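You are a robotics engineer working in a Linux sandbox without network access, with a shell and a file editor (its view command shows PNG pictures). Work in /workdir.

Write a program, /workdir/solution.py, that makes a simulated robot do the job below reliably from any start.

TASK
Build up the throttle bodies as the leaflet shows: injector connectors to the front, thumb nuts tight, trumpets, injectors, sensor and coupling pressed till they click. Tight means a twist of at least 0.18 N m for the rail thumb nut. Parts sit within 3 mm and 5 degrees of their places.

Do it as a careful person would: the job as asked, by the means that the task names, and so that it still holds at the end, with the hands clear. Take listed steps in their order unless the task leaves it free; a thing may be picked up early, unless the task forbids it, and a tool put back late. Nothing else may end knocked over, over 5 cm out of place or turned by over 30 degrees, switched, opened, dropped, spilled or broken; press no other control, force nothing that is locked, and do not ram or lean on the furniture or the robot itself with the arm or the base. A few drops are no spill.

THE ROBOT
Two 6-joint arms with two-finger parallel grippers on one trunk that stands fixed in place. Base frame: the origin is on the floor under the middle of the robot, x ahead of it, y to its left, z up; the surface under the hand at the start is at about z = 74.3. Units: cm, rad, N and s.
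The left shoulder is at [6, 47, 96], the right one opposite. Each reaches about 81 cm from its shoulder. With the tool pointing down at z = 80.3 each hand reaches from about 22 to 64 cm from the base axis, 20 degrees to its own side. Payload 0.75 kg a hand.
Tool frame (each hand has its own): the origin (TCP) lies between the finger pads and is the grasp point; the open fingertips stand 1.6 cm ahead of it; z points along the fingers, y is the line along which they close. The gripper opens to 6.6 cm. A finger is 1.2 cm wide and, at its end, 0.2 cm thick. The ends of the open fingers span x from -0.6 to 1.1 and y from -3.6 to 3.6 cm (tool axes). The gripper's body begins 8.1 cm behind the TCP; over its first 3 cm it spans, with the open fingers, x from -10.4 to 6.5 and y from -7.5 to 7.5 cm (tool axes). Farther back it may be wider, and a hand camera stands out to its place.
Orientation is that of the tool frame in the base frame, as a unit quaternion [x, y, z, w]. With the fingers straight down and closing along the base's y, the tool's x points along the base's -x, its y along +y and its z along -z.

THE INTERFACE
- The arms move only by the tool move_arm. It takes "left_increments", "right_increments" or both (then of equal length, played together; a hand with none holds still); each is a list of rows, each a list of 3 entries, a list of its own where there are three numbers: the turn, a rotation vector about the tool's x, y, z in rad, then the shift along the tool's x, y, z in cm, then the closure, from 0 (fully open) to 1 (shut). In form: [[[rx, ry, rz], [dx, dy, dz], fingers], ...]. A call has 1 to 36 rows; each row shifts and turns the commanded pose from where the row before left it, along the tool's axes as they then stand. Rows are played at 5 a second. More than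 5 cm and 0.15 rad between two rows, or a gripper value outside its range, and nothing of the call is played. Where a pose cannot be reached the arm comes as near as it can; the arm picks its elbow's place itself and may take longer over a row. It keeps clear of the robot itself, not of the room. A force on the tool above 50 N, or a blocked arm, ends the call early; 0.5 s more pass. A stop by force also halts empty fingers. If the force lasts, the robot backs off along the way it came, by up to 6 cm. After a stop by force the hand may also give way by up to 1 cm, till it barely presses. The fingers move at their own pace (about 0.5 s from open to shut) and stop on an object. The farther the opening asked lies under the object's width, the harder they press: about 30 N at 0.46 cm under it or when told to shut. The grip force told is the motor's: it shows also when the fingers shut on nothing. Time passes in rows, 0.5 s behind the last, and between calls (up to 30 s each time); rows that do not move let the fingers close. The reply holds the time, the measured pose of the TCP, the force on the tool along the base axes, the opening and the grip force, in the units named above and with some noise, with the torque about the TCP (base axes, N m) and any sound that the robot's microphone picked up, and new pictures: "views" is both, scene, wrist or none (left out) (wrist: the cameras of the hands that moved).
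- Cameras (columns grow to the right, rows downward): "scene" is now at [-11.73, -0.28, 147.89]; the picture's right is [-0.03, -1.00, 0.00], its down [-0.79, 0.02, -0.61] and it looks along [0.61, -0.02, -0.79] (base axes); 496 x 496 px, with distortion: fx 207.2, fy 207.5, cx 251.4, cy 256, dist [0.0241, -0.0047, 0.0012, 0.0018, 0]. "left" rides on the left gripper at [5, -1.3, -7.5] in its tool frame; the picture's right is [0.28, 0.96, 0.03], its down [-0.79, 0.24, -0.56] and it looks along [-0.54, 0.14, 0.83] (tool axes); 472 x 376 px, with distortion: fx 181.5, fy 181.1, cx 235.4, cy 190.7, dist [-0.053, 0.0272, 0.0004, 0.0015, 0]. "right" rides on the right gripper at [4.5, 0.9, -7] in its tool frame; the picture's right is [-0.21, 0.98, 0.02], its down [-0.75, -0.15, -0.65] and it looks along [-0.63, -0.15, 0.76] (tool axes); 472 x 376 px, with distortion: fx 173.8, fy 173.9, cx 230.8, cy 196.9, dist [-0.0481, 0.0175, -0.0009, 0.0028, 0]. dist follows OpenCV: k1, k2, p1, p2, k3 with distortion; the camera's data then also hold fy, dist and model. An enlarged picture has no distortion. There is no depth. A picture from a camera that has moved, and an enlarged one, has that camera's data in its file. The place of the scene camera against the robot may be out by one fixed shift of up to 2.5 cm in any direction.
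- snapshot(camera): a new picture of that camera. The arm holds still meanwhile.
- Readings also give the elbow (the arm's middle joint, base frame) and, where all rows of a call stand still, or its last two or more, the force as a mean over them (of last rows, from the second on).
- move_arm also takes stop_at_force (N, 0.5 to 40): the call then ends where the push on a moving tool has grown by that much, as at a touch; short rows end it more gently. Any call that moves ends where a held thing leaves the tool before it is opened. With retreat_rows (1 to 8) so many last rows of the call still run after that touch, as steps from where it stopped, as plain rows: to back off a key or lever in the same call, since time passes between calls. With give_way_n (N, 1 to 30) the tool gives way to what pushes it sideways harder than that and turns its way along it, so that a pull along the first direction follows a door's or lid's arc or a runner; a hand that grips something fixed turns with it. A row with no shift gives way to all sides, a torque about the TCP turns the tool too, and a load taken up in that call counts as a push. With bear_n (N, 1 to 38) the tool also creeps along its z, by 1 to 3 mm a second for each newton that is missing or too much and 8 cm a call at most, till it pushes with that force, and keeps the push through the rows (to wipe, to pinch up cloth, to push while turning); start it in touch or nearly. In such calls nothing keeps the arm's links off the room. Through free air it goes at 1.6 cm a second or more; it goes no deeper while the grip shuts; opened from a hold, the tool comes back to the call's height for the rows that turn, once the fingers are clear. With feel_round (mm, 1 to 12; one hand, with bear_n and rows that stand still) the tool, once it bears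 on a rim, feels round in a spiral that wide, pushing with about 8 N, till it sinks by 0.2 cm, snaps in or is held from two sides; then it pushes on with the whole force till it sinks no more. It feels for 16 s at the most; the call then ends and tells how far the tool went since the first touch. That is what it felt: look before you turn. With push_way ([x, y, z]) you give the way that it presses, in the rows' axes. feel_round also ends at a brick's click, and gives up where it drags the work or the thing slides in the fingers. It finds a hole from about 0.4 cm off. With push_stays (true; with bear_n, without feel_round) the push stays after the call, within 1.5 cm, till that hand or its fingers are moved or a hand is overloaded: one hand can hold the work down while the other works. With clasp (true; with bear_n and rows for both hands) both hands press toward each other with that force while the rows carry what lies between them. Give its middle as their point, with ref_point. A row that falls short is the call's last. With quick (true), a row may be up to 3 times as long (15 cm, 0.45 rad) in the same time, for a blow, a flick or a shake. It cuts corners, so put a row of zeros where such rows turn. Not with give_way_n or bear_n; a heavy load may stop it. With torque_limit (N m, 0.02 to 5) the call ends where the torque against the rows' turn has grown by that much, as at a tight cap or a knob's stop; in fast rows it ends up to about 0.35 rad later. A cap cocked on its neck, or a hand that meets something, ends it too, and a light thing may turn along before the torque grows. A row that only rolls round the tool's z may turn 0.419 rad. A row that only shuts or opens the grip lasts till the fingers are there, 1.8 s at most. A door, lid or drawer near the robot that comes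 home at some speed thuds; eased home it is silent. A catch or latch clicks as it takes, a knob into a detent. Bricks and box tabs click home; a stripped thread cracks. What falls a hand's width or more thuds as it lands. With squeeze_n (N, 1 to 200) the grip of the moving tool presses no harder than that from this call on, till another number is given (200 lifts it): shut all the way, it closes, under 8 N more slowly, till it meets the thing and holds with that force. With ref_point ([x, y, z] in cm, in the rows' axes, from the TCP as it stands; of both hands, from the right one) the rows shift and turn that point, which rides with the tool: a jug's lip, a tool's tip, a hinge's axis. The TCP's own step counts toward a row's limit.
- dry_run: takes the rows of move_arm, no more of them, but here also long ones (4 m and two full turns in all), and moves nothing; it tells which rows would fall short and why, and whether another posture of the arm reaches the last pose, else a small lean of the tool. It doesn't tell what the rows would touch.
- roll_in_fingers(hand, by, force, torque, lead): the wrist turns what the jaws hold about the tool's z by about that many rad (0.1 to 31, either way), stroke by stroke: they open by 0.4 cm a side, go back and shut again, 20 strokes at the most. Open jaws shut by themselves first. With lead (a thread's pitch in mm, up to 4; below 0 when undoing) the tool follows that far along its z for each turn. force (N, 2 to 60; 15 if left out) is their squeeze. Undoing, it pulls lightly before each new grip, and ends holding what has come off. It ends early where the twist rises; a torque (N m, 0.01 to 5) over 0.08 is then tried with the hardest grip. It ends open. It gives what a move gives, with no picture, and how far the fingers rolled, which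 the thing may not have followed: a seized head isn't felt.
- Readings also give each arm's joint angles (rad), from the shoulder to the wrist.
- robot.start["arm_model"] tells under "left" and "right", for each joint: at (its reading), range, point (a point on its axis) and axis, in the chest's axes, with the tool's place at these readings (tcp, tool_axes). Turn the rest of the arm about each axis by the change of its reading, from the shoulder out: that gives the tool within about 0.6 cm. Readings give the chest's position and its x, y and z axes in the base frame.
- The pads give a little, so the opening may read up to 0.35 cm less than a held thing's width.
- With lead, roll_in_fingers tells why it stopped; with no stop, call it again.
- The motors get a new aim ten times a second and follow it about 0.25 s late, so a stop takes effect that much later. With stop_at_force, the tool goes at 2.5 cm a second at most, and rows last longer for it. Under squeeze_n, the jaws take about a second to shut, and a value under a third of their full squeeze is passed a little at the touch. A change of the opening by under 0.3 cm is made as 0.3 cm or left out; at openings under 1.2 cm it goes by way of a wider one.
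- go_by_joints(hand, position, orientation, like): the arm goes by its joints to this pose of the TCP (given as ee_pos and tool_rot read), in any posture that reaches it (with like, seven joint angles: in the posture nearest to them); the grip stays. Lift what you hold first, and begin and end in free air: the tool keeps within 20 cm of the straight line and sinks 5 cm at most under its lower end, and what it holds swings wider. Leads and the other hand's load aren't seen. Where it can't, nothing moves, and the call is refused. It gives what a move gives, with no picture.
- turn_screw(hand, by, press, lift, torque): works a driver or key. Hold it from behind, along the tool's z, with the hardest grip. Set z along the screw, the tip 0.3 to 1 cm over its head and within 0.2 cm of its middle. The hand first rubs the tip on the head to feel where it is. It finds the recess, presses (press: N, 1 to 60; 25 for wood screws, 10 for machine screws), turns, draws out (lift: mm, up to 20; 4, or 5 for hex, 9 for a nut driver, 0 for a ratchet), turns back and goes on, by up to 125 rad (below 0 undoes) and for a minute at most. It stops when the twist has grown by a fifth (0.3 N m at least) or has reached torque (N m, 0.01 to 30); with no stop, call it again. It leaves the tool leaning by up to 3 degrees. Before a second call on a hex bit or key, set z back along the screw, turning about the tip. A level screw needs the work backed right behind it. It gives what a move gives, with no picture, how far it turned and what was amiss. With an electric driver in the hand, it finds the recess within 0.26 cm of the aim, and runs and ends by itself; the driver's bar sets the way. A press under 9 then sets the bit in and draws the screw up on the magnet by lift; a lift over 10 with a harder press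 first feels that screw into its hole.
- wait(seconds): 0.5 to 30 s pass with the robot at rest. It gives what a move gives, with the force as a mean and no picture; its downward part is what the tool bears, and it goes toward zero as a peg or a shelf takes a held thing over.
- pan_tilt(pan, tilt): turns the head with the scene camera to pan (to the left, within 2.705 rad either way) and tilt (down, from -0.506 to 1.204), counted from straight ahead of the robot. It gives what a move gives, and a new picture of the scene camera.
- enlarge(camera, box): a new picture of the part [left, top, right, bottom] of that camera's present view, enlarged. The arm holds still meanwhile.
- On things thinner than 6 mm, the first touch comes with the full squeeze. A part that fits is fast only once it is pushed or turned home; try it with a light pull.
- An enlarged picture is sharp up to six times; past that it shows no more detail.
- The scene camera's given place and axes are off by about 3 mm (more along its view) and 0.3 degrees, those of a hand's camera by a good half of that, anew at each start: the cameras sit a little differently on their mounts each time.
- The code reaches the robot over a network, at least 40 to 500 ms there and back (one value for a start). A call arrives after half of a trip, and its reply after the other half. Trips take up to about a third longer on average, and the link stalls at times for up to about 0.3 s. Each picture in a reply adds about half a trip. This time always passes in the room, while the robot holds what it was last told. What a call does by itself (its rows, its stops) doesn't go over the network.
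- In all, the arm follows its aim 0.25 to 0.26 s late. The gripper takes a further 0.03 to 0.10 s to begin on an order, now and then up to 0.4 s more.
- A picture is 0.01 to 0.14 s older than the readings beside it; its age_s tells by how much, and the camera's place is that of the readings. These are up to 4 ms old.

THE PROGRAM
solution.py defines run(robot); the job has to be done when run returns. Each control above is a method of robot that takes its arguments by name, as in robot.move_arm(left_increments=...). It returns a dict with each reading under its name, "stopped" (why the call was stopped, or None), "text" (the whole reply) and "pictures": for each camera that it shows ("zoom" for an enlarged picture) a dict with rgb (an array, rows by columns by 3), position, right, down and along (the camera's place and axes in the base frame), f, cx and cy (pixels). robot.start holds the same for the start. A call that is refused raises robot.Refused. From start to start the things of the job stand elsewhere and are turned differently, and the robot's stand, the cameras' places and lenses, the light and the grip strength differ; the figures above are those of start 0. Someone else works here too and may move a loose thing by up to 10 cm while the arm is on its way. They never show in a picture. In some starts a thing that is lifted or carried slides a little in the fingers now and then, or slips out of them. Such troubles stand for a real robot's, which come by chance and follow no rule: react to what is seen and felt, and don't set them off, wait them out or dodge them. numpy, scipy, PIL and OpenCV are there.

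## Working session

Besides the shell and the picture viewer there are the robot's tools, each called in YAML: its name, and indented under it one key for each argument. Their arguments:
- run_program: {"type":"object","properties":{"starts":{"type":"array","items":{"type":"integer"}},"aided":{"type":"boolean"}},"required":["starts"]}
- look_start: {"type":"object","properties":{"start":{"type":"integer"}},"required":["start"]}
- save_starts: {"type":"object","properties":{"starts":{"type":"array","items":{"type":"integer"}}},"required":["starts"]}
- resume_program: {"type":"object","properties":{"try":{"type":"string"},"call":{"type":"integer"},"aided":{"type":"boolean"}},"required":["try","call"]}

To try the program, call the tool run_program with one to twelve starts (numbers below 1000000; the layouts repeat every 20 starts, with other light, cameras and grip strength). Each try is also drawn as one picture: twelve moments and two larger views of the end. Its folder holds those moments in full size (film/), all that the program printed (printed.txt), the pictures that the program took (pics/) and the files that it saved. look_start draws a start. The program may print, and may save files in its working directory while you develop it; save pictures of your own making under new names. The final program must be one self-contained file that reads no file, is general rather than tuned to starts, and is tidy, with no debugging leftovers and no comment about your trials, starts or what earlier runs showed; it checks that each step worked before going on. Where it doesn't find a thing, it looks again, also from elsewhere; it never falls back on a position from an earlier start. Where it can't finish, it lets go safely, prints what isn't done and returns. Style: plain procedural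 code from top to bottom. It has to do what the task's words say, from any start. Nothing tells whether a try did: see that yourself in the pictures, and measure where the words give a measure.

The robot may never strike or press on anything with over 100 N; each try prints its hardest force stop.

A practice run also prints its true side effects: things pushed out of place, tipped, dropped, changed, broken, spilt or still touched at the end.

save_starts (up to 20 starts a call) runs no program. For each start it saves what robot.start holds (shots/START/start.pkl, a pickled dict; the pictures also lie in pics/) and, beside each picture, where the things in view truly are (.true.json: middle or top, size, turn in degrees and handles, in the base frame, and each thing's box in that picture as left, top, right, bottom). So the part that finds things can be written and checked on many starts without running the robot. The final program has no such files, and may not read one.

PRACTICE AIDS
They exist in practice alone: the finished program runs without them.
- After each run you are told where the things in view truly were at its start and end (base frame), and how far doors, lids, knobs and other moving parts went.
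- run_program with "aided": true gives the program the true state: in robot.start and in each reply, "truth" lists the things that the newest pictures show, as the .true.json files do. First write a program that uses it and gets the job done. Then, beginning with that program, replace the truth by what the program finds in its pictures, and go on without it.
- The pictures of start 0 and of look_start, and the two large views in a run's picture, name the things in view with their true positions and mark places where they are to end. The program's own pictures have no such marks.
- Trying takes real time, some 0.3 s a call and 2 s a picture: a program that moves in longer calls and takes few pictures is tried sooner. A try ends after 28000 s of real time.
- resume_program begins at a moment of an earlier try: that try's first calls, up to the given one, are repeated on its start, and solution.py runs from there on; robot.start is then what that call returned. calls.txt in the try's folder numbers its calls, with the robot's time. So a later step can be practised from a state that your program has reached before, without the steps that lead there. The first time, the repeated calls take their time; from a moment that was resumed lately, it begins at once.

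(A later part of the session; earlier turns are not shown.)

```bash
cd /workdir && cat src/d_arms.py
```

```text
# ---------------------------------------------------------------- arms

SHOULDERS = {'left': np.array([6, 47, 96.0]), 'right': np.array([6, -47, 96.0])}
LINKS = ((2, (0, 0, 0)), (1, (6, 0, 30)), (1, (20, 0, 0)), (0, (10, 0, 0)), (1, (10.5, 0, 0)), (0, (9.5, 0, 0)))
UPPER_ARM, FOREARM, HAND_LENGTH, STRETCH = np.hypot(6, 30), 30.0, 20.0, 59.3
LOWEST = np.array([-2.0, -0.9, 0.58, -2.6, 0.3, -2.85])
HIGHEST = np.array([2.0, 1.19, 2.6, 2.6, 2.05, 2.85])
STIFFNESS = np.array([180, 150, 250, 80, 110, 20.0])
OPEN, FINGERTIP = 6.6, np.array([0.3, 0, 1.616])


def forward_kinematics(hand, joints):
    """The tool's pose, and each joint's axis and place."""
    pose, axes, places = shift(*SHOULDERS[hand]), [], []
    for (axis, link), angle in zip(LINKS, joints - (0, 0, np.pi / 2, 0, 0, 0)):
        axes.append(pose[:3, axis])
        places.append(pose[:3, 3])
        pose = pose @ turn(*np.eye(3)[axis] * angle) @ shift(*link)
    return pose @ turn(y=np.pi / 2), np.array(axes), np.array(places)


def inverse_kinematics(hand, pose):
    wrist = apply(pose, (0, 0, -HAND_LENGTH)) - SHOULDERS[hand]
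    span, waist = min(norm(wrist), UPPER_ARM + FOREARM - 0.01), bearing(wrist)
    rise = np.arctan2(wrist[2], norm(wrist[:2]))
    upper = rise + np.arccos((span ** 2 + UPPER_ARM ** 2 - FOREARM ** 2) / (2 * span * UPPER_ARM))
    fore = rise - np.arccos((span ** 2 + FOREARM ** 2 - UPPER_ARM ** 2) / (2 * span * FOREARM))
    lift = np.arctan2(30, 6) - upper
    rest = turn(y=fore) @ turn(z=-waist) @ pose @ turn(y=-np.pi / 2)
    return np.array([waist, lift, np.pi / 2 - fore - lift, np.arctan2(rest[1, 0], -rest[2, 0]),
                     np.arccos(np.clip(rest[0, 0], -1, 1)), np.arctan2(rest[0, 1], rest[0, 2])])


def gravity_load(hand, joints):
    """The torque of the arm's own weight on each joint, in N m."""
    tool, axes, places = forward_kinematics(hand, joints)
    centres = np.vstack([(places[:-1] + places[1:]) / 2, apply(tool, (-1.5, 0, -10))])
    weights = np.triu(np.ones((6, 6))) * (0, 0.09, 0.031, 0.04, 0.012, 0.059)
    levers = weights @ centres - weights.sum(1)[:, None] * places
    return levers[:, 0] * axes[:, 1] - levers[:, 1] * axes[:, 0]


def true_pose(hand, joints, errors):
    """Where the tool truly is at these readings: with the joints' offsets and sag, and the misfit of the arm's foot."""
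    sag = np.r_[0, errors[6:10], 0] * gravity_load(hand, joints)
    return nudge(errors[10:16], SHOULDERS[hand]) @ forward_kinematics(hand, joints + errors[:6] + sag)[0]


def joints_for(hand, pose):
    """The readings at which the tool truly has this pose."""
    errors = job.errors[hand]
    joints = inverse_kinematics(hand, inverse(nudge(errors[10:16], SHOULDERS[hand])) @ pose) - errors[:6]
    return joints - np.r_[0, errors[6:10], 0] * gravity_load(hand, joints)


def shoulder(hand):
    """Where a shoulder truly is."""
    return SHOULDERS[hand] + job.errors[hand][10:13]


def nearest_hand(point, hands=HANDS):
    return min(hands, key=lambda hand: norm(shoulder(hand)[:2] - point[:2]))


def reachable(hand, pose):
    if not 20 < norm(apply(pose, (0, 0, -HAND_LENGTH)) - shoulder(hand)) < STRETCH:
        return False
    joints = joints_for(hand, pose)
    return bool((joints > LOWEST).all() and (joints < HIGHEST).all())


def read_pose(hand):
    return frame(Rotation.from_quat(job.reply[hand + '_tool_rot']).as_matrix(), job.reply[hand + '_ee_pos'])


def read_joints(hand):
    """The joint angles that best suit the readings of the tool's pose and of the elbow's place."""
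    pose = read_pose(hand)
    joints = inverse_kinematics(hand, pose)
    _, axes, places = forward_kinematics(hand, joints)
    elbow = np.cross(axes, places[2] - places).T * (1, 1, 0, 0, 0, 0)
    slopes = np.vstack([jacobian(hand, joints, np.zeros(3)) * np.c_[[1, 1, 1, 5, 5, 5]], elbow])
    return joints + np.linalg.lstsq(slopes, np.r_[np.zeros(6), job.reply[hand + '_elbow'] - places[2]], rcond=None)[0]


def tool_pose(hand):
    return true_pose(hand, read_joints(hand), job.errors[hand])


def held_pose(hand):
    return tool_pose(hand) @ inverse(job.arms[hand].grasp)


def holder():
    return next((hand for hand in HANDS if job.arms[hand].load), None)


def finger_gap(hand):
    return job.reply[hand + '_finger_gap']


def twist(hand):
    return job.reply[hand + '_torque'][2]


def jacobian(hand, joints, point):
    """How a point of the tool frame shifts and turns with each joint."""
    tool, axes, places = forward_kinematics(hand, joints)
    return np.r_[np.cross(axes, apply(tool, point) - places).T, axes.T]


def rows_for(hand, aims, pace):
    """The rows that lead the motors' aim through a list of joint angles, by at most so many cm a row."""
    arm = job.arms[hand]
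    rows, pose = [], forward_kinematics(hand, arm.aim)[0]
    for aim in aims:
        share, start = 0.0, arm.aim
        while share < 1:
            speed = jacobian(hand, arm.aim, np.zeros(3)) @ (aim - start)
            needed = max(norm(speed[:3]) / pace, norm(speed[3:]) / 0.12, abs(aim - start).max() / 0.15, 1e-6)
            share = min(1.0, share + (1 - share) / np.ceil(needed * (1 - share)) + 1e-9)
            arm.aim = start + share * (aim - start)
            last, pose = pose, forward_kinematics(hand, arm.aim)[0]
            step = step_of(inverse(last) @ pose)
            rows.append([step[3:].tolist(), step[:3].tolist(), arm.closure])
    return rows


def play(rows, **options):
    """Plays the rows of one hand or both, and listens for a part that clicks home or pops off."""
    count = max(map(len, rows.values()))
    rows = {hand: [[[0] * 3, [0] * 3, job.arms[hand].closure]] * (count - len(own)) + own for hand, own in rows.items()}
    for first in range(0, count, 36):
        job.reply = job.robot.move_arm(**{hand + '_increments': rows[hand][first:first + 36] for hand in rows},
                                       **options)
        heard = str(job.reply.get('heard'))
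        job.fastened = 'pop' not in heard and (job.fastened or 'snap' in heard or 'click' in heard)
        if job.reply['stopped'] or 'out of reach' in job.reply['text']:
            for hand in rows:
                job.arms[hand].aim = read_joints(hand)
            raise Trouble(f"a move was stopped: {job.reply['stopped'] or 'out of reach'}")


def command(hand, aims, pace=3.5, **options):
    play({hand: rows_for(hand, aims, pace)}, **options)


def lag_scale(hand, joints):
    """Sag and friction grow with a joint's load."""
    return 1 + abs(gravity_load(hand, joints))


def aims_for(hand, path):
    """Aims that lie ahead of a path of joint readings by what each joint has lately lagged in that direction."""
    arm = job.arms[hand]
    aims, last, arm.run = [], read_joints(hand), np.zeros(6)
    for joints in path:
        change = joints - last
        arm.run = np.where(change * arm.run > 0, arm.run + change, change)
        ways = np.where(abs(arm.run) > 0.002, arm.run > 0, arm.ways)
        if (ways != arm.ways)[1:3].any():
            aims.append(last + arm.lags[ways, range(6)] * lag_scale(hand, last))
        aims.append(joints + arm.lags[ways, range(6)] * lag_scale(hand, joints))
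        last, arm.ways = joints, ways
    return aims


def follow(hand, path, pace=3.5, **options):
    """Moves through joint readings in free air, and learns from how far the joints lag at the end."""
    arm, aims = job.arms[hand], aims_for(hand, path)
    command(hand, aims + aims[-1:], pace, **options)
    surprise = (arm.aim - read_joints(hand)) / lag_scale(hand, path[-1]) - arm.lags[arm.ways, range(6)]
    arm.lags[arm.ways, range(6)] += (abs(arm.run) > 0.015) * 0.3 * np.clip(surprise, -0.002, 0.002)
    arm.friction = abs(job.reply[hand + '_contact_force'][2])


def touching(hand):
    return job.reply[hand + '_contact_force'][2] > job.arms[hand].friction + 5


def relax(*hands):
    """Takes the strain off the arms."""
    rows = {}
    for hand in hands:
        arm, joints = job.arms[hand], read_joints(hand)
        rows[hand] = rows_for(hand, np.linspace(arm.aim, joints + arm.lags.mean(0) * lag_scale(hand, joints), 3), 4)
    play(rows)


def glide(hand, pose, pace=1.0, **options):
    """Moves the tool along a straight line."""
    start = tool_pose(hand)
    step = step_of(pose @ inverse(start), start[:3, 3])
    count = int(max(norm(step[:3]) / pace, norm(step[3:]) / 0.1)) + 1
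    path = [joints_for(hand, nudge(step * (k + 1) / count, start[:3, 3]) @ start) for k in range(count)]
    follow(hand, np.clip(path, LOWEST - 0.1, HIGHEST + 0.02), **options)


def fine_step(hand, joints, point, error):
    """The joint step that moves a point of the tool by an error while the elbow, which sticks, stays as it is."""
    weights = np.array([1, 1, 1, 2, 2, 2])
    slopes = jacobian(hand, joints, point) * weights[:, None] * (1, 1, 0, 1, 1, 1)
    return np.linalg.lstsq(slopes, error * weights, rcond=None)[0]


def backed_off(hand, pose, offset):
    """The pose at this offset from which fine steps lead to the given one."""
    joints = joints_for(hand, pose)
    return true_pose(hand, joints + fine_step(hand, joints, FINGERTIP, np.r_[offset, 0, 0, 0]), job.errors[hand])


def pose_error(hand, pose, point):
    tool = tool_pose(hand)
    return step_of(pose @ inverse(tool), apply(tool, point))


def creep(hand, pose, point=FINGERTIP, **options):
    """One fine step toward a pose. The shoulder's play is taken up where it turns round; a small rise is left out."""
    arm, joints, error = job.arms[hand], read_joints(hand), pose_error(hand, pose, point)
    error[2] *= not 0 < error[2] < 0.25
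    step, start = fine_step(hand, joints, point, error), arm.aim.copy()
    way = int(step[1] > 0)
    if abs(step[1]) > 0.001 and way != arm.ways[1]:
        start[1] = joints[1] + (0.9 * arm.lags[way, 1] + 0.1 * arm.lags[1 - way, 1]) * lag_scale(hand, joints)[1]
        arm.ways[1] = way
    count = int(norm(error[:3]) / 0.7) + 1
    command(hand, [start + step * min(k / count, 1) for k in range(count + 2)], **options)


def settle(hand, pose, point=FINGERTIP, within=0.05, slack=0.12):
    """Creeps until a point of the tool is within so many cm of its place sideways, and no higher than the slack."""
    for _ in range(8):
        error = pose_error(hand, pose, point)
        if touching(hand) or norm(error[:2]) < within and -slack < error[2] < slack + 0.25:
            break
        creep(hand, pose, point)


def set_fingers(hand, gap, squeeze=200):
    job.arms[hand].closure = float(np.clip(1 - gap / OPEN, 0, 1))
    command(hand, [job.arms[hand].aim] * 2, squeeze_n=squeeze)


def roll_wrist(hand, angle, step=0.4, **options):
    """Rolls the wrist alone."""
    count = int(abs(angle) / step) + 1
    job.arms[hand].aim = job.arms[hand].aim + (0, 0, 0, 0, 0, angle)
    play({hand: [[[0, 0, angle / count * (k < count)], [0, 0, 0], job.arms[hand].closure] for k in range(count + 2)]},
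         **options)


def anchor(hand):
    """In free air: gives the motors a known aim, from which the rows then count."""
    arm, joints = job.arms[hand], read_joints(hand)
    aim = joints + arm.lags.mean(0) * lag_scale(hand, joints)
    pose = forward_kinematics(hand, aim)[0]
    job.reply = job.robot.go_by_joints(hand=hand, position=pose[:3, 3].tolist(), like=job.reply[hand + '_joint angles'],
                                       orientation=Rotation.from_matrix(pose[:3, :3]).as_quat().tolist())
    arm.aim = aim


def pointing(way, lean=0.0, roll=0.0):
    """The tool's axes with the fingers leaning from straight down toward a bearing."""
    return turn(z=way) @ turn(y=np.pi - lean) @ turn(z=roll)


def rest_pose(hand):
    way = np.sign(SHOULDERS[hand][1]) * 20 * DEG
    return shift(*SHOULDERS[hand]) @ turn(z=way) @ shift(x=33, z=6) @ pointing(0)


def set_up(robot):
    """Starts the job's records."""
    vars(job).clear()
    vars(job).update(robot=robot, reply=robot.start, scale=0.97, table=74.3, shapes={}, lenses={}, greys={}, arms={},
                     things=[], bank=None, surveyed=None, middle=None, fastened=False, stuck=False, efforts=0,
                     mishaps=0, shaken=False, errors=dict(scene=np.zeros(3), left=np.zeros(22), right=np.zeros(22)))
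    for hand in HANDS:
        job.lenses[hand] = robot.start['pictures'].get(hand) or robot.snapshot(camera=hand)['pictures'][hand]
        job.arms[hand] = Record(mount=inverse(read_pose(hand)) @ given_pose(job.lenses[hand]), aim=read_joints(hand),
                                closure=0.0, friction=5.0, ways=np.ones(6, int), load=None, grasp=None, offsets=[],
                                lags=np.array([[-2, -5.2, -3.4, -2, -1, -2], [2, -0.5, 0, 2, 1, 2]]) / 1000)


def clear_view():
    """Swings the arms out of the head camera's way and turns that to the table."""
    for hand in HANDS:
        anchor(hand)
        follow(hand, [joints_for(hand, rest_pose(hand))])
    job.lenses['scene'] = job.robot.pan_tilt(pan=0, tilt=0.88)['pictures']['scene']
    job.greys['scene'] = np.median(job.lenses['scene']['rgb'][200:300, 120:380], (0, 1))
```

```bash
cd /workdir && cat src/g_plan.py; cat injstat.py; cat dv.py; cat pr.sh tr.sh
```

```text
# ---------------------------------------------------------------- planning

# Per part: the height at which it is gripped; how far the fingertips reach past that; its width there; the opening
# that clears it; how far above its seat it first meets the bank; and below what height it has entered.
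PARTS = {
    'sensor': Record(grip=2.4, bite=0.7, width=2.2, opening=3.4, entry=1.2, entered=0.8),
    'injector': Record(grip=4.9, bite=0.5, width=1.25, opening=2.4, entry=1.2, entered=0.8),
    'rail': Record(grip=1.4, bite=0.8, width=2.0, opening=3.2, entry=3.6, entered=2.6),
    'nut': Record(grip=1.0, bite=0.55, width=2.55, opening=3.8, entry=1.6, entered=1.25),
    'coupling': Record(grip=1.5, bite=0.7, width=1.8, opening=3.0, entry=1.2, entered=1.0),
    'ring': Record(grip=0.4, bite=0.25, width=4.6, opening=0.5, entry=0, entered=0),
    'short trumpet': Record(grip=3.85, bite=1.0, width=5.5, opening=6.6, entry=1.0, entered=0.7),
    'long trumpet': Record(grip=6.05, bite=1.0, width=5.5, opening=6.6, entry=1.0, entered=0.7),
}
NIPPLE = Record(grip=2.7, bite=0.4, width=0.8, opening=2.4, entry=0)
STEM = Record(grip=5.15, bite=0.45, width=1.25, opening=2.4, entry=1.2)
TUBE = Record(grip=1.6, bite=0.8, width=4.6, opening=6.6, entry=0)
BELLY = Record(grip=1.8, bite=0.5, width=4.6, opening=5.8, entry=0)
HOOK = Record(grip=0.4, bite=0.25, width=2.9, opening=0.5, entry=0)
NECK = 1.7
TABLE_SIDE = 62  # how far the table surely reaches to either side of the middle of the laid-out parts


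def hand_shape(gap):
    """The hand behind its fingers' ends, roughly."""
    key = 'hand', round(gap, 1)
    if key not in job.shapes:
        blocks = [box((-2.6, 2.8), (side * (gap / 2 + 0.3), side * (gap / 2 + 2.3)), (-8, -3), 'k') for side in (1, -1)]
        blocks += [box((-3, 3), (-7.5, 7.5), (-10, -8.1), 'k'), box((-10.4, -3), (-2.6, 2.6), (-12, -8.1), 'k'),
                   box((3.3, 7), (-3, 3), (-10, -6.8), 'k'), box((-3, 3), (-3, 3), (-23, -10), 'k')]
        job.shapes[key] = make_shape([], blocks, mesh=2.0)
    return job.shapes[key]


def surroundings(*left_out):
    """A search tree of the skins of all things but these."""
    return cKDTree(np.vstack([apply(thing.pose, shape_of(thing.kind).cloud) for thing in job.things
                              if not any(thing is other for other in left_out)]))


def distance(tree, points, limit=2.5):
    return min(limit, tree.query(points, distance_upper_bound=limit)[0].min())


def deck_room(hand, points):
    """How far points keep from the robot's deck."""
    x, _, z = (points - shoulder(hand)).T
    return np.maximum(x - 13.5, z + 12).min()


def clearance(hand, pose, gap, tree, load=None):
    """How much room the hand has to spare: to the things, the table and the robot's deck."""
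    fingers, body = apply(pose, finger_shape(round(gap, 1)).cloud[::5]), apply(pose, hand_shape(gap).cloud)
    if load is not None:
        fingers = np.vstack([fingers, apply(pose, load)])
    return min(distance(tree, fingers), distance(tree, body, 3.3) - 0.8, body[:, 2].min() - job.table - 0.6,
               deck_room(hand, np.vstack([fingers, body])) - 0.8)


def raised(hand, pose, height):
    """The pose so much higher, and drawn in if the arm would not reach that."""
    wrist = apply(pose, (0, 0, -HAND_LENGTH)) + height * UP - shoulder(hand)
    excess = norm(wrist[:2]) - np.sqrt(max((STRETCH + 0.4) ** 2 - wrist[2] ** 2, 0))
    return shift(*-max(excess, 0) * unit(wrist[:2]), height) @ pose


def travel(hand, pose):
    """Takes the hand and its load to a pose: up, over whatever lies between, and down."""
    arm, start = job.arms[hand], tool_pose(hand)
    tree, gap = surroundings(arm.load), max(finger_gap(hand), OPEN * (1 - arm.closure))
    load = apply(inverse(arm.grasp), shape_of(arm.load.kind).cloud[::8]) if arm.load else None
    for top in pose[2, 3] + np.arange(2, 24, 2):
        rise, fall = ([joints_for(hand, raised(hand, end, height))
                       for height in np.linspace(0, max(top - end[2, 3], 0), int(max(top - end[2, 3], 0) / 2.5 + 1.9))]
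                      for end in (start, pose))
        across = np.linspace(rise[-1], fall[-1], int(max(abs(fall[-1] - rise[-1]) * (24, 24, 16, 10, 10, 9))) + 2)
        if all(clearance(hand, true_pose(hand, joints, job.errors[hand]), gap, tree, load) > 2.3 for joints in across):
            break
    follow(hand, np.clip(rise[1:] + list(across) + fall[::-1], LOWEST - 0.1, HIGHEST + 0.02), pace=4.5)
    if arm.load:
        arm.load.pose = held_pose(hand)


def park(hand):
    if norm(step_of(inverse(rest_pose(hand)) @ tool_pose(hand))[:3]) > 4:
        travel(hand, rest_pose(hand))


def grasps(part, data, most_lean):
    """Ways to hold a part, as tool poses in its frame."""
    up = part.pose[2, :3]
    if data is PARTS['rail']:
        turns = [shift(x=x * job.scale) @ turn(z=way) for x, way in product((-2.2, 2.2), (0, np.pi)) if up[2] > 0.7]
    elif abs(up[2]) < 0.7:
        turns = [turn(z=bearing(up) + roll * DEG) @ turn(y=np.pi / 2) @ turn(z=way)
                 for way, roll in product((0, np.pi), range(-45, 46, 15) if data is BELLY else [0])]
    else:
        turns = [turn(x=np.pi * (up[2] < 0)) @ turn(z=way * DEG) for way in range(0, 360, 15)]
    foot = apply(part.pose, shape_of(part.kind).cloud)[:, 2].min()
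    tips = FINGERTIP + np.array(list(product((-0.5, 0.5), (-data.opening / 2, data.opening / 2), [0])))
    for axes, lean in product(turns, range(-16, most_lean + 1, 8)):
        grasp = shift(z=data.grip * job.scale) @ axes @ pointing(0, lean * DEG) @ shift(*(data.bite * UP - FINGERTIP))
        yield shift(*up * max(0, foot + 0.15 - apply(part.pose @ grasp, tips)[:, 2].min())) @ grasp


def posture_cost(hand, pose, gap, tree, known):
    """How awkward a tool pose is; infinite where the arm cannot take it."""
    key = hand, gap, (pose.round(2) + 0.0).tobytes()
    if key not in known:
        known[key] = np.inf
        if pose[2, 2] < -0.45 and reachable(hand, pose) and reachable(hand, shift(z=3) @ pose):
            room = clearance(hand, pose, gap, tree)
            if room > 0.25:
                span = norm(apply(pose, (0, 0, -HAND_LENGTH)) - shoulder(hand))
                known[key] = (0.6 / min(room, 1.5) ** 2 + max(0, span - 55.5) ** 2 / 5 + 5.5 * (1 + pose[2, 2])
                              + (joints_for(hand, pose)[5] / 5) ** 2 + 0.15 * (pose[2, 0] > 0.05) + 8 * abs(pose[2, 1]))
    return known[key]


def grip_data(part, far):
    """Where a part is to be gripped.

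    To be righted or fetched from afar, the rail may be taken by its nipple and a lying trumpet aslant round its belly,
    and a ring is only hooked. A trumpet that stands on its bell is taken by its tube. An injector in its socket is
    taken high by its stem, since fingers that shut on its shoulder may make it click.
    """
    if 'trumpet' in part.kind and part.pose[2, 2] < (0.7 if far else -0.7):
        return TUBE if part.pose[2, 2] < -0.7 else BELLY
    if part.kind == 'injector' and part.seat is not None:
        return STEM
    return {**PARTS, 'rail': NIPPLE, 'ring': HOOK}[part.kind] if far else PARTS[part.kind]


def plan(part, goals, hands=HANDS, far=False):
    """The cheapest hand and grasp that take a part to one of these (pose, cost) goals; the cost may be infinite.

    After several mishaps chance has a say, so that the same grasp is not tried over and over.
    """
    data, tree, known = grip_data(part, far), surroundings(part), {}
    best, opening, chance = Record(cost=np.inf), max(data.opening, data.width), np.clip(job.mishaps - 2, 0, 4)
    options = [(posture_cost(hand, part.pose @ grasp, opening, tree, known) + chance * np.random.rand(), hand, grasp)
               for hand, grasp in product(hands, grasps(part, data, 16 if data is PARTS['ring'] else 56))]
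    for (cost, hand, grasp), (goal, extra) in product(sorted(options, key=lambda option: option[0]), goals):
        if cost + extra + 0.3 < best.cost:
            total = cost + extra + posture_cost(hand, goal @ grasp, opening - 0.4, tree, known)
            if total < best.cost:
                best = Record(part=part, data=data, hand=hand, grasp=grasp, goal=goal, cost=total)
    return best


def best_goal(hand, goals):
    """The goal that a hand's load is most easily taken to, or None. It is a little more lenient than a plan."""
    arm, tree = job.arms[hand], surroundings(job.arms[hand].load)
    costs = [extra + min(posture_cost(hand, shift(z=rise) @ goal @ arm.grasp, finger_gap(hand) + wider, tree, {})
                         for rise, wider in ((0.3, 0), (-0.2, 0.9))) for goal, extra in goals]
    return goals[np.argmin(costs)][0] if min(costs, default=np.inf) < np.inf else None


def fitting_hands(part, goals):
    """The hands that could take a part to one of some goals, if it lay ready for them."""
    data, tree = PARTS[part.kind], surroundings(part)
    poses = [goal @ grasp for (goal, _), grasp in product(goals, grasps(part, data, 48))]
    return [hand for hand in HANDS if any(posture_cost(hand, pose, data.opening, tree, {}) < np.inf for pose in poses)]


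def seat_goals(kind, seat):
    """The poses in which a part may be set on its seat. An injector that faces wrongly has to be set again.

    A peg, which cannot be stood on the table to be gripped anew, goes in a little aslant if need be.
    """
    spins = range(0, 360, 180 if kind == 'rail' else 30)
    slants = [(0, 0)] + list(7 * DEG * circle(1, 1)) * (kind in PEGS)
    return [(job.bank.pose @ seat @ turn(*slant) @ turn(z=spin * DEG),
             6 * (kind == 'injector' and spin != 0) + 12 * any(slant)) for slant, spin in product(slants, spins)]


def free_goals(part, shunned=(), hands=HANDS):
    """Free places on the table near a part and some hands: upright if that can be, else lying ready to be righted."""
    rests = [pose for pose in resting_poses(part.kind, job.table) if pose[2, 2] < 0.9 or part.kind not in PEGS]
    rests = [max(rests, key=lambda pose: pose[2, 2]), min(rests, key=lambda pose: abs(pose[2, 2]))]
    tree, place, goals = surroundings(part), centre_of(part)[:2], []
    data = NIPPLE if part.kind == 'rail' else PARTS[part.kind]
    ground, lane = cKDTree(tree.data[::3, :2]), cKDTree(np.vstack([swept_by([job.bank.pose]), *shunned]))
    inverted = part.pose[2, 2] < -0.7
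    for rest in rests[:1] if part.pose[2, 2] > 0.7 or part.kind in PEGS else rests[1:] if inverted else rests:
        lying, some = rest[2, 2] < 0.9, []
        if lying and abs(part.pose[2, 2]) < 0.7:
            rest = rest @ turn(z=bearing(rest[2]) - bearing(part.pose[2]))
        ways = sorted(grasps(Record(kind=part.kind, pose=rest), data, 48), key=lambda way: way[2, 2]) if lying else []
        righting = ways[:2] + ways[-2:] if inverted else ways[:2]
        for x, y, spin in product(range(27, 60, 4), range(-58, 59, 4), range(0, 360, 30)):
            pose, hand = shift(x, y) @ turn(z=spin * DEG) @ rest, nearest_hand((x, y), hands)
            outline, span = apply(pose, shape_of(part.kind).cloud[::60])[:, :2], norm(shoulder(hand)[:2] - (x, y))
            handy = 28 < span < 63 and abs(y - job.middle) < TABLE_SIDE
            if handy and distance(ground, outline, 4) > 3.5 and distance(lane, outline, 6) > 5:
                cost = norm(place - (x, y)) / 30 + ((span - 43) / 20) ** 2
                cost += max(56, span, norm(shoulder(holder() or nearest_hand(place))[:2] - (x, y))) - 56
                cost += sum(4 + min(15, posture_cost(hand, pose @ way, data.opening, tree, {})) for way in righting)
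                some.append((pose, cost))
        goals += sorted(some, key=lambda goal: goal[1])[:72]
    rolls = range(0, 360, 30) if inverted else [0]
    return [(pose @ turn(z=roll * DEG), cost) for pose, cost in goals for roll in rolls]


def tow_goals(part):
    """The places a hand's breadth nearer to a shoulder to which a part has a free way over the table."""
    tree, cloud, goals = surroundings(part), apply(part.pose, shape_of(part.kind).cloud[::20]), []
    line = (shoulder(nearest_hand(centre_of(part))) - centre_of(part))[:2]
    for way, length in product(circle(12, 3), (7, 12)):
        step = np.r_[length * way, 0]
        gain = norm(line) - norm(line - step[:2])
        if gain > 3 and all(distance(tree, cloud + k / 5 * step) > 0.4 * k for k in range(1, 6)):
            goals.append((shift(*step) @ part.pose, 3 - gain / 4))
    return goals


import glob,re,sys
import numpy as np
num=lambda s:[float(x) for x in re.findall(r'-?\d+\.?\d*',s)]
for f in sorted(glob.glob('runs/%s*/trace.txt'%sys.argv[1])):
    L=open(f).read().split('\n'); out=[]; P=[]
    for l in L:
        if 'SITS injector' in l:
            if P:
                P=np.array(P); d=P[:,:3]-P[0,:3]; yaw=np.radians(P[0,5]); R=np.array([[np.cos(yaw),np.sin(yaw)],[-np.sin(yaw),np.cos(yaw)]]); e=d[:,:2]@R.T
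                out.append('push n%d dx[%.2f %.2f] dy[%.2f %.2f] dz%.2f F%d lean%.0f'%(len(P),e[:,0].min(),e[:,0].max(),e[:,1].min(),e[:,1].max(),d[:,2].min(),P[:,8].max(),np.hypot(*P[0,3:5]))); P=[]
            out.append('S%s'%l.split()[-1]+' z%.2f'%num(l[l.index('['):])[2])
        if 'push_home>strain' in l and 'relax' not in l and out or 'face_front>set_f' in l and not P and out: P.append(num(l[l.index('p['):]))
        if 'snap' in l and 'EVENT' in l and out: out.append('snap')
        if 'MARK' in l:
            if out: print(f[14:17],l.split()[0],' '.join(out))
            out=[];P=[]
"""dev helpers: logging robot wrapper, drawing, truth"""
import os; os.environ['OMP_NUM_THREADS']='1'
import lib, pickle, time, re, copy
from lib import *
from mont import mont
cv2.setNumThreads(1)
np.set_printoptions(suppress=True,precision=2,linewidth=200)
NAMES={'throttle body bank':'bank','air pressure sensor':'sensor','green injector':'injector','fuel rail':'rail','rail thumb nut':'nut','fuel coupling':'coupling','trumpet seal ring':'ring','short intake trumpet':'short trumpet','long intake trumpet':'long trumpet'}
def start_no(): return int(re.search(r'start(\d+)',os.getcwd()).group(1))
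def draw(pic,items,up=2,spacing=3):
    im=cv2.resize(pic.rgb[:,:,::-1],None,fx=up,fy=up,interpolation=cv2.INTER_CUBIC)
    for it,(shape,pose) in enumerate(items):
        for u,v in (edge_samples(pic,shape,pose,spacing)[1]+.5)*up-.5: cv2.circle(im,(int(round(u*8)),int(round(v*8))),4,[(0,255,0),(255,0,255),(255,255,0)][it%3],-1,cv2.LINE_AA,3)
    return im
def slim(p): return Record(**{**vars(p),'maps':{},'screens':[]})
def state(): return copy.deepcopy({k:v for k,v in vars(job).items() if k not in('robot','shapes')})
def restore(st,robot=None):
    vars(job).clear(); vars(job).update(copy.deepcopy(st),shapes={},robot=robot)
def true_pose_of(t,scale):
    k=NAMES[t['name']]; c=np.array(t['centre'],float); old=job.scale; job.scale=scale; sh=shape_of(k); job.scale=old
    return shift(*c)@turn(z=t.get('yaw',0)*DEG)@shift(*-sh.centre)
LOG=dict(pics=[],states={},n=0,ims=[])
class Spy:
    def __init__(s,r,n0=0): s.r=r; s.start=r.start; s.Refused=r.Refused; LOG['n']=n0; s.truth=None
    def __getattr__(s,k):
        def f(**kw):
            LOG['n']+=1; r=getattr(s.r,k)(**kw)
            if r.get('truth'): s.truth=r['truth']
            ex={a:b for a,b in r.items() if a not in KEYS and not re.match('(left|right)_|.*allow|.*times; it',a)}
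            if ex or r.get('stopped'): note('EVENT',k,ex,r.get('stopped') or '')
            return r
        return f
KEYS={'stopped','text','t','pictures','truth','chest position','chest axes','head pan, tilt'}
def callers(n=3):
    import traceback
    return [f.name for f in traceback.extract_stack() if f.filename.endswith('lib.py') and f.name not in('command','follow','persist','build','<genexpr>','<listcomp>','<lambda>')][-n:]
def note(*a):
    TRACE.write(f"{LOG['n']} "+' '.join(map(str,a))+'\n'); TRACE.flush()
def spy_track():
    t0=lib.match
    def t(pic,kind,guesses,*a,**k):
        p,q=t0(pic,kind,guesses,*a,**k); sh=shape_of(kind); c=apply(guesses[0],sh.centre); who=(callers(1) or ['-'])[0]
        if who=='still_there' and q>SURE or who=='identify' and q<SURE-.05: return p,q
        if who=='identify': note('SEE',who,kind,apply(p,sh.centre).round(1),'up',p[2,2].round(1),'q',np.round(q,2)); return p,q
        note('SEE',who,pic.camera[0],kind,step_of(p@inverse(guesses[0]),c)*[1,1,1,57.3,57.3,57.3],'q',np.round(q,2))
        if who=='inspect': P=inverse(job.bank.pose)@p; note('SITS',kind,P[:3,3],np.degrees(P[:2,2]).round(1),np.degrees(bearing(P[:,0])).round(1))
        rec=Record(n=LOG['n'],pic=slim(pic),kind=kind,guesses=guesses,pose=p,gap=finger_gap(pic.camera) if pic.camera in HANDS else 0,tool=tool_pose(pic.camera) if pic.camera in HANDS else None,things=[(x.kind,x.pose) for x in job.things if any(x.pose is b for a_,b in pic.screens)],args=(a,k),scale=job.scale,greys=job.greys,who=who,q=q)
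        pickle.dump(rec,open(f"m{LOG['n']:04d}.pkl",'wb'))
        im=draw(pic,[(sh,p)],1,7); cv2.imwrite(f"v{LOG['n']:04d}.jpg",im if pic.camera=='scene' else im[::-1,::-1]); return p,q
    lib.match=t
def mark(name): LOG['states'][name]=(LOG['n'],state()); note('MARK',name); dump()
def dump(): pickle.dump(LOG,open('log.pkl','wb'))
def status(h,ref=None,tag=''):
    a=job.arms[h]; P=tool_pose(h)@inverse(a.grasp)
    print(tag,LOG['n'],step_of(P@inverse(ref),ref[:3,3])*[1,1,1,57.3,57.3,57.3],'F',np.round(job.reply.get(h+'_mean force',job.reply[h+'_contact_force'])),'gap',finger_gap(h),((a.aim-read_joints(h))*1000).round())
def from_truth(o):
    b=o['bank']; G=job.bank.pose@inverse(true_pose_of(b,job.scale)); job.bank.seat=np.eye(4); job.things=[job.bank]
    for t in o['truth']:
        k=NAMES.get(t['name'])
        if k and k!='bank':
            P=true_pose_of(t,job.scale)
            if t.get('tilt',0)>60: P=P@shift(z=1.7)@turn(y=np.pi/2)@shift(z=-1.7)
            job.things.append(Record(kind=k,pose=G@P,seat=None))
    R=[t.pose for t in job.things if t.kind in('sensor','injector')]
    job.things.append(Record(kind='rack',pose=frame(R[0][:3,:3],np.mean([r[:3,3] for r in R],0)-[0,0,.6]),seat=None))
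def of(k): return [t for t in job.things if t.kind==k]
def spy_moves(names=('creep',),full=False):
    p0=lib.play
    def p(rows,**k):
        try: p0(rows,**k)
        finally:
            import traceback
            fn=callers()
            for h in rows:
                a=job.arms[h]; P=tool_pose(h)@inverse(a.grasp) if a.load else tool_pose(h)@shift(*FINGERTIP)
                if job.bank: P=inverse(job.bank.pose)@P
                LOG.setdefault('q',[]).append((LOG['n'],h,fn[-3:],a.aim.copy(),read_joints(h),np.r_[job.reply.get(h+'_mean force',job.reply[h+'_contact_force']),job.reply[h+'_torque']]))
                tilt=np.degrees(np.arcsin(np.clip(P[:2,2],-1,1)))
                TRACE.write(f"{LOG['n']} t{job.reply['t']:.0f} {'>'.join(fn[-3:])} {h[0]} {a.load.kind if a.load else '-'} p{P[:3,3]} tilt{tilt.round(1)} yaw{np.degrees(bearing(P[:,0])):.1f} F{np.round(job.reply.get(h+'_mean force',job.reply[h+'_contact_force'])).astype(int)} gap{finger_gap(h)} g{job.reply[h+'_gripper_force']} T{job.reply[h+'_torque'][2]} {job.reply.get('heard') or ''}\n"); TRACE.flush()
    lib.play=p
    global TRACE; TRACE=open('trace.txt','w'); lib.print=lambda *a:note('PRINT',*a)
def resume(robot,run,name):
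    n,st=pickle.load(open(f'/workdir/runs/{run}/log.pkl','rb'))['states'][name]; robot=Spy(robot,n); restore(st,robot); job.reply={**job.reply,**robot.start}; spy_track(); spy_moves(); return robot
def whole(robot,first=-2,last=99):
    t0=time.time()
    if first<-1:
        spy_track(); spy_moves(); robot=Spy(robot); lib.set_up(robot); lib.persist(lib.prepare,rounds=3); mark('-2')
    if first<0:
        if not lib.persist(lib.bring_bank): print('BANK FAILED'); last=-1
        mark('-1')
    for k,(kind,place) in enumerate(STEPS):
        if first<=k<=last:
            ok=lib.build(kind,place); mark(str(k))
            if not ok: print('FAILED',k,kind); break
    lib.persist(lib.stand_back,rounds=3)
    print('done',LOG['n'],'real',round(time.time()-t0),'cpu',round(time.process_time()))
#!/bin/sh
for d in /workdir/runs/$1_*; do grep -E 'PRINT' $d/trace.txt | cut -c1-130 | uniq -f1 -c | head -8 | sed "s/^ */${d##*start} /"; done
python3 /workdir/injstat.py $1 | awk '{print $(NF-1)}' | tr '\n' ' '; echo
#!/bin/sh
# tr.sh run from to [grep -v pattern]
awk -v a=$2 -v b=$3 '$1>=a && $1<=b' /workdir/runs/$1/trace.txt | grep -Ev "${4:-XXXX}" | sed -E 's/bring_part>//;s/settle>creep/sc/;s/ t[0-9]+ / /;s/\[ +/[/g;s/ +/ /g;s/ \]/]/g;s/tilt//;s/set_fingers/sf/;s/lower>creep/lo/;s/work_on>//' | cut -c1-140
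```

```bash
cd /workdir && grep -n -E 'PRINT|MARK' runs/080_start414/trace.txt | cut -c1-150 | head -12; python3 injstat.py 080_start414 | cut -c1-400; cat dabstat.py; python3 dabstat.py 080 | cut -c1-200 | head -50
```

```text
22:54 MARK -2
152:179 MARK -1
195:218 MARK 0
285:297 PRINT Trying again: the injector does not come off its seat
301:311 PRINT The injector has clicked home 16 degrees askew and cannot be pulled off.
302:311 MARK 1
388:397 MARK 2
476:484 MARK 3
533:546 MARK 4
620:634 MARK 5
715:731 MARK 6
753:770 MARK 7
414 311 S15.5 z2.39 S15.5 z2.33
414 397 S-50.7 z2.47 S1.6 z2.43 snap push n2 dx[0.00 0.05] dy[0.00 0.10] dz-0.13 F4 lean1 S-0.2 z2.32
414 484 S89.8 z2.64 S-2.3 z2.49 snap push n2 dx[0.00 0.02] dy[-0.07 0.00] dz-0.13 F4 lean1 S-0.2 z2.46
import glob,re,sys,pickle
sys.path.insert(0,'/workdir')
from dv import *
num=lambda s:[float(x) for x in re.findall(r'-?\d+\.?\d*',s)]
Z={'sensor':2.4,'injector':2.4,'nut':8.8,'coupling':8.8,'trumpet':7.0}
R={}
for f in sorted(glob.glob('runs/%s*/trace.txt'%sys.argv[1])):
    sc=pickle.load(open(f[:-9]+'log.pkl','rb'))['states']['-2'][1]['scale']
    L=[l for l in open(f).read().split('\n') if 'EVENT' not in l]
    for i,l in enumerate(L):
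        if 'insert>dab>relax' in l:
            k=[k for k in Z if k+' p[' in l]
            if not k or 'SEE see_load' not in L[i+1]: continue
            k=k[0]; a=num(L[i-1][L[i-1].index('p['):]); b=num(l[l.index('p['):]); c=num(L[i+1][L[i+1].index('['):])
            nx=L[i+2]; d=num(nx[nx.index('p['):])[2]-Z[k]*sc if 'draw_off>relax' in nx else np.nan
            R.setdefault(k,[]).append((a[2]-Z[k]*sc,b[2]-Z[k]*sc,b[2]-Z[k]*sc+c[2],d,a[8],int(f[14:17]),int(l.split()[0])))
for k,v in R.items():
    v=np.array(v); print(k,len(v),'relax',np.percentile(v[:,1]-v[:,0],(0,50,90,100)),'see',np.percentile(v[:,2]-v[:,1],(0,10,50,90,100)),'relax2',np.nanpercentile(v[:,3]-v[:,2],(0,50,90,100)) if k in('injector','nut') else '')
    print(' felt',np.sort(v[:,0])[::-1][:24]); print(' seen',np.sort(v[:,2])[::-1][:24])
    if k=='injector': print(v[np.argsort(-v[:,2])][:14])
sensor 25 relax [-0.03 -0.01  0.05  0.15] see [-0.04 -0.02  0.01  0.04  0.15] relax2 
 felt [1.3  1.28 1.28 1.22 1.21 1.2  1.15 1.11 1.1  1.09 1.08 1.04 1.   1.   0.2  0.18 0.17 0.17 0.16 0.15 0.13 0.1  0.09 0.09]
 seen [1.39 1.36 1.24 1.23 1.22 1.18 1.15 1.13 1.12 1.11 1.11 1.02 1.01 1.01 0.33 0.25 0.21 0.19 0.17 0.16 0.16 0.14 0.13 0.1 ]
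injector 53 relax [-0.07  0.    0.09  0.29] see [-0.3  -0.04  0.01  0.08  0.15] relax2 [nan nan nan nan]
 felt [1.69 1.18 1.09 1.04 1.03 0.97 0.96 0.87 0.86 0.86 0.78 0.59 0.58 0.58 0.58 0.57 0.55 0.55 0.53 0.52 0.51 0.51 0.51 0.51]
 seen [1.72 1.21 1.2  1.14 1.13 1.07 1.07 1.03 0.91 0.9  0.81 0.74 0.71 0.65 0.63 0.59 0.58 0.57 0.56 0.56 0.55 0.55 0.54 0.53]
[[  1.69   1.72   1.72    nan   3.   410.   335.  ]
 [  1.04   1.06   1.21    nan   5.   413.   274.  ]
 [  1.18   1.19   1.2     nan   8.   418.   339.  ]
 [  0.86   1.06   1.14    nan   7.   412.   294.  ]
 [  1.09   1.08   1.13    nan   6.   412.   281.  ]
 [  1.03   1.02   1.07    nan  11.   410.   417.  ]
 [  0.97   0.98   1.07    nan   8.   408.   372.  ]
 [  0.96   0.96   1.03    nan   5.   414.   245.  ]
 [  0.87   0.86   0.91    nan   8.   412.   264.  ]
 [  0.86   0.83   0.9     nan  11.   412.   439.  ]
 [  0.78   0.76   0.81    nan   8.   411.   464.  ]
 [  0.46   0.75   0.74    nan   2.   409.   273.  ]
 [  0.59   0.7    0.71    nan   3.   415.   356.  ]
 [  0.57   0.61   0.65    nan   2.   417.   239.  ]]
nut 30 relax [-0.22  0.01  0.02  0.08] see [-0.04 -0.01  0.02  0.05  0.14] relax2 [nan nan nan nan]
 felt [1.67 1.62 1.53 1.52 1.47 1.41 1.07 0.83 0.81 0.74 0.74 0.72 0.67 0.66 0.65 0.64 0.63 0.62 0.6  0.59 0.59 0.59 0.56 0.54]
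 seen [1.64 1.61 1.58 1.56 1.5  1.31 1.03 0.88 0.83 0.75 0.73 0.72 0.71 0.7  0.68 0.67 0.65 0.64 0.63 0.63 0.62 0.62 0.61 0.57]
coupling 13 relax [-0.02 -0.01  0.06  0.08] see [-0.02 -0.01  0.01  0.06  0.22] relax2 
 felt [1.06 0.89 0.79 0.78 0.76 0.71 0.61 0.6  0.55 0.52 0.5  0.5  0.39]
 seen [1.04 0.92 0.86 0.84 0.77 0.76 0.75 0.63 0.59 0.55 0.53 0.47 0.42]
trumpet 36 relax [-0.02  0.01  0.1   0.44] see [-0.05  0.    0.04  0.19  0.38] relax2 
 felt [0.4  0.3  0.27 0.23 0.23 0.23 0.2  0.19 0.18 0.17 0.15 0.15 0.14 0.13 0.13 0.13 0.12 0.12 0.12 0.11 0.11 0.1  0.1  0.09]
 seen [0.67 0.61 0.38 0.36 0.34 0.33 0.32 0.31 0.29 0.29 0.29 0.29 0.27 0.25 0.24 0.23 0.23 0.23 0.21 0.19 0.19 0.19 0.18 0.18]
numpy/lib/_nanfunctions_impl.py:1406: RuntimeWarning: All-NaN slice encountered
  return _nanquantile_unchecked(
```

```bash
cd /workdir && ./tr.sh 080_start414 236 311 'EVENT|see_bank|travel' | head -70
```

```text
236 insert>line_up>glide l injector p[7.12 -3.47 5.4] [-0.3 0.3] yaw0.0 F[-4 13 -1] gap1.42 g33.1 T-0.04 
238 SEE see_load l injector [0.05 0.04 -0.02 0.36 -0. 0.08] q 0.76
239 dab>sc l injector p[7.31 -3.43 4.27] [-0.1 0.2] yaw0.4 F[-1 6 2] gap1.42 g33.2 T-0.01 
240 dab>lo l injector p[7.25 -3.43 3.71] [0.3 -0.1] yaw0.1 F[-4 12 1] gap1.42 g33.3 T0.02 
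241 dab>lo l injector p[7.75 -3.38 3.72] [-0.7 -0.4] yaw-0.3 F[0 0 2] gap1.42 g33.1 T0.04 
242 dab>lo l injector p[7.45 -3.49 3.31] [0.2 -0.] yaw-0.3 F[-3 7 3] gap1.42 g33.2 T-0.04 
243 dab>lo l injector p[7.46 -3.52 3.3] [0.1 0.3] yaw-0.3 F[-3 7 4] gap1.42 g32.7 T-0.02 
244 dab>lo l injector p[7.56 -3.34 3.31] [-0.4 0.1] yaw0.4 F[-1 2 5] gap1.42 g33.0 T0.02 
245 insert>dab>relax l injector p[7.54 -3.33 3.31] [-0.4 0.1] yaw0.4 F[4 -13 2] gap1.42 g33.0 T0.04 
246 SEE see_load l injector [-0.09 0.03 0.07 0.64 1.66 0.25] q 0.72
247 insert>line_up>glide l injector p[7.1 -3.45 5.3] [-0.4 0.1] yaw-0.1 F[5 -14 -3] gap1.42 g33.5 T0.03 
249 SEE see_load l injector [0.09 -0.05 -0.06 -1.21 -1.06 -0.08] q 0.77
250 insert>line_up>glide l injector p[7.18 -3.66 5.4] [-0.4 -0.2] yaw-0.5 F[-4 13 0] gap1.42 g32.9 T0.03 
252 SEE see_load l injector [-0.02 0.02 0.05 -0.03 -0.11 0.19] q 0.78
253 dab>sc l injector p[7.34 -3.58 4.2] [-0.7 0.1] yaw-0.1 F[-3 7 2] gap1.42 g32.7 T0.05 
254 dab>sc l injector p[7.31 -3.48 4.08] [-0.6 -0.] yaw-0.0 F[-3 7 0] gap1.42 g32.7 T0.03 
255 dab>lo l injector p[7.16 -3.28 3.61] [0.1 -0.2] yaw-0.1 F[-4 10 1] gap1.42 g32.9 T0.03 
256 dab>lo l injector p[7.56 -3.21 3.54] [-0.8 -0.4] yaw-0.2 F[0 4 1] gap1.42 g33.0 T0.02 
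257 dab>lo l injector p[7.35 -3.35 3.25] [-0.5 -0.1] yaw-0.1 F[-1 5 2] gap1.42 g33.4 T-0.03 
258 dab>lo l injector p[7.32 -3.36 3.23] [-0.2 -0.1] yaw-0.0 F[-1 5 3] gap1.42 g33.0 T0.01 
259 dab>lo l injector p[7.23 -3.33 2.53] [-0. 0.1] yaw0.2 F[-1 7 0] gap1.42 g32.6 T-0.01 
260 insert>dab>relax l injector p[7.26 -3.3 2.48] [-0.2 0.] yaw0.3 F[5 -14 0] gap1.42 g32.5 T0.02 
261 SEE see_load l injector [0.12 -0.15 -0.07 -2.86 -3.02 3.48] q 0.77
262 insert>sf l injector p[7.48 -3.02 2.45] [-2.8 -3.6] yaw3.6 F[0 0 1] gap2.37 g0.1 T0.02 snap
263 insert>draw_off>relax l injector p[7.44 -3.04 2.44] [-2.7 -3.6] yaw3.6 F[1 -1 -1] gap2.37 g0.1 T-0.04 
264 insert>draw_off>sf l - p[7.44 -3.12 6.46] [16.7 16.4] yaw-135.3 F[1 -2 -1] gap2.37 g0.1 T-0.05 
265 insert>draw_off>creep l - p[6.95 -3.45 9.99] [16.2 16.5] yaw-135.0 F[4 -12 -2] gap2.37 g0.2 T0.01 
270 SEE inspect r injector [0.13 -0.26 -1.53 2.74 3.69 11.65] q 0.76
270 SITS injector [7.37 -3.36 2.39] [-0.1 0.3] 15.5
273 grip>sc r - p[7.56 -3.65 9.74] [-0.9 -0.1] yaw15.6 F[-3 -3 2] gap2.43 g0.0 T-0.01 
274 grip>sc r - p[7.38 -3.32 9.59] [-1.1 1.] yaw15.6 F[-1 -1 1] gap2.43 g0.1 T-0.02 
275 grip>sc r - p[7.37 -3.24 8.32] [-1.1 0.2] yaw15.5 F[-3 -2 3] gap2.43 g0.2 T0.03 
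276 grip>sc r - p[7.51 -3.28 6.93] [-0.2 -0.3] yaw14.9 F[-1 -2 3] gap2.43 g0.0 T-0.01 
277 grip>sc r - p[7.41 -3.3 6.81] [-0.4 -0.2] yaw15.3 F[-1 -2 3] gap2.43 g0.2 T-0.02 
278 pick>grip>sf r - p[7.38 -3.34 6.81] [-0.3 0.2] yaw15.5 F[-1 -3 1] gap0.78 g20.1 T0.0 
279 pick>grip>sf r - p[7.38 -3.34 6.81] [-0.3 0.2] yaw15.5 F[-2 -4 1] gap0.78 g20.1 T0.03 
280 pick>sf r injector p[7.37 -3.36 2.39] [-0.1 0.3] yaw15.5 F[-2 -4 1] gap0.78 g20.4 T0.03 
281 pick>strain r injector p[7.37 -3.36 2.4] [-0.1 0.3] yaw15.5 F[-1 -4 -1] gap0.77 g20.1 T-0.03 
282 pick>strain r injector p[7.37 -3.35 2.4] [-0.1 0.3] yaw15.5 F[-2 -4 -5] gap0.77 g20.9 T-0.01 
283 pick>strain r injector p[7.36 -3.35 2.4] [-0.1 0.3] yaw15.5 F[-1 -2 -6] gap0.78 g20.2 T-0.02 
284 pick>strain r injector p[7.36 -3.34 2.39] [-0. 0.3] yaw15.5 F[-1 -3 -7] gap0.77 g19.7 T0.05 
285 pick>strain r injector p[7.36 -3.34 2.39] [-0. 0.3] yaw15.5 F[-1 -3 -10] gap0.77 g19.7 T0.0 
286 pick>strain r injector p[7.32 -3.35 2.45] [-0. 0.4] yaw15.5 F[-1 -3 -13] gap0.78 g19.9 T-0.01 
287 pick>strain r injector p[7.32 -3.32 2.49] [-0.1 0.3] yaw15.5 F[-1 -2 -13] gap0.78 g19.9 T0.01 
288 pick>strain r injector p[7.33 -3.29 2.55] [-0.2 0.3] yaw15.5 F[-2 -5 -16] gap0.78 g20.0 T-0.02 
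289 pick>strain r injector p[7.16 -3.19 2.93] [0.2 0.1] yaw15.6 F[-2 -5 -15] gap0.78 g20.3 T0.01 
290 pick>strain r injector p[7.09 -3.04 3.23] [0.3 -0.4] yaw15.5 F[-3 -7 -16] gap0.78 g20.4 T-0.03 
291 pick>strain r injector p[6.89 -2.92 3.65] [0.9 -0.6] yaw15.8 F[-3 -7 -14] gap0.82 g20.9 T0.01 
292 pick>strain r injector p[6.65 -2.81 4.22] [1.5 -0.6] yaw15.7 F[-3 -7 -14] gap0.83 g21.7 T0.07 
293 pick>strain>relax r injector p[6.7 -2.78 4.14] [1.5 -0.8] yaw15.7 F[1 4 -9] gap0.83 g21.2 T-0.02 
294 pick>creep r injector p[6.85 -4.12 2.94] [0. 1.] yaw15.9 F[-9 0 -4] gap0.77 g19.6 T0.08 
295 pick>draw_off>relax r injector p[6.82 -4.17 2.92] [0.1 1.] yaw15.9 F[-1 1 -6] gap0.77 g19.2 T-0.02 
296 pick>draw_off>sf r - p[6.89 -4.13 7.26] [-0. -0.6] yaw15.9 F[-1 -1 -2] gap2.37 g0.0 T-0.01 
297 pick>draw_off>creep r - p[6.91 -4.04 10.72] [-1.7 0.5] yaw16.1 F[3 6 -4] gap2.37 g0.1 T-0.03 
297 PRINT Trying again: the injector does not come off its seat
299 recover>relax r - p[6.88 -4.02 10.69] [-1.9 0.6] yaw16.1 F[3 5 0] gap2.37 g0.1 T-0.06 
300 recover>sf r - p[6.88 -4.02 10.69] [-1.9 0.6] yaw16.1 F[3 5 0] gap2.37 g0.2 T-0.02 
301 recover>glide r - p[7.01 -4.12 16.35] [-1.8 0.8] yaw16.0 F[1 0 -5] gap2.37 g0.0 T0.05 
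307 SEE bank_in s bank [0.58 0.17 0.03 -0.01 -0.02 -2.71] q 0.67
311 SEE inspect r injector [-0.02 0.03 -1.63 0.34 0.11 0.09] q 0.75
311 SITS injector [7.3 -3.35 2.33] [0.3 0.4] 15.5
311 PRINT The injector has clicked home 16 degrees askew and cannot be pulled off.
311 MARK 1
```

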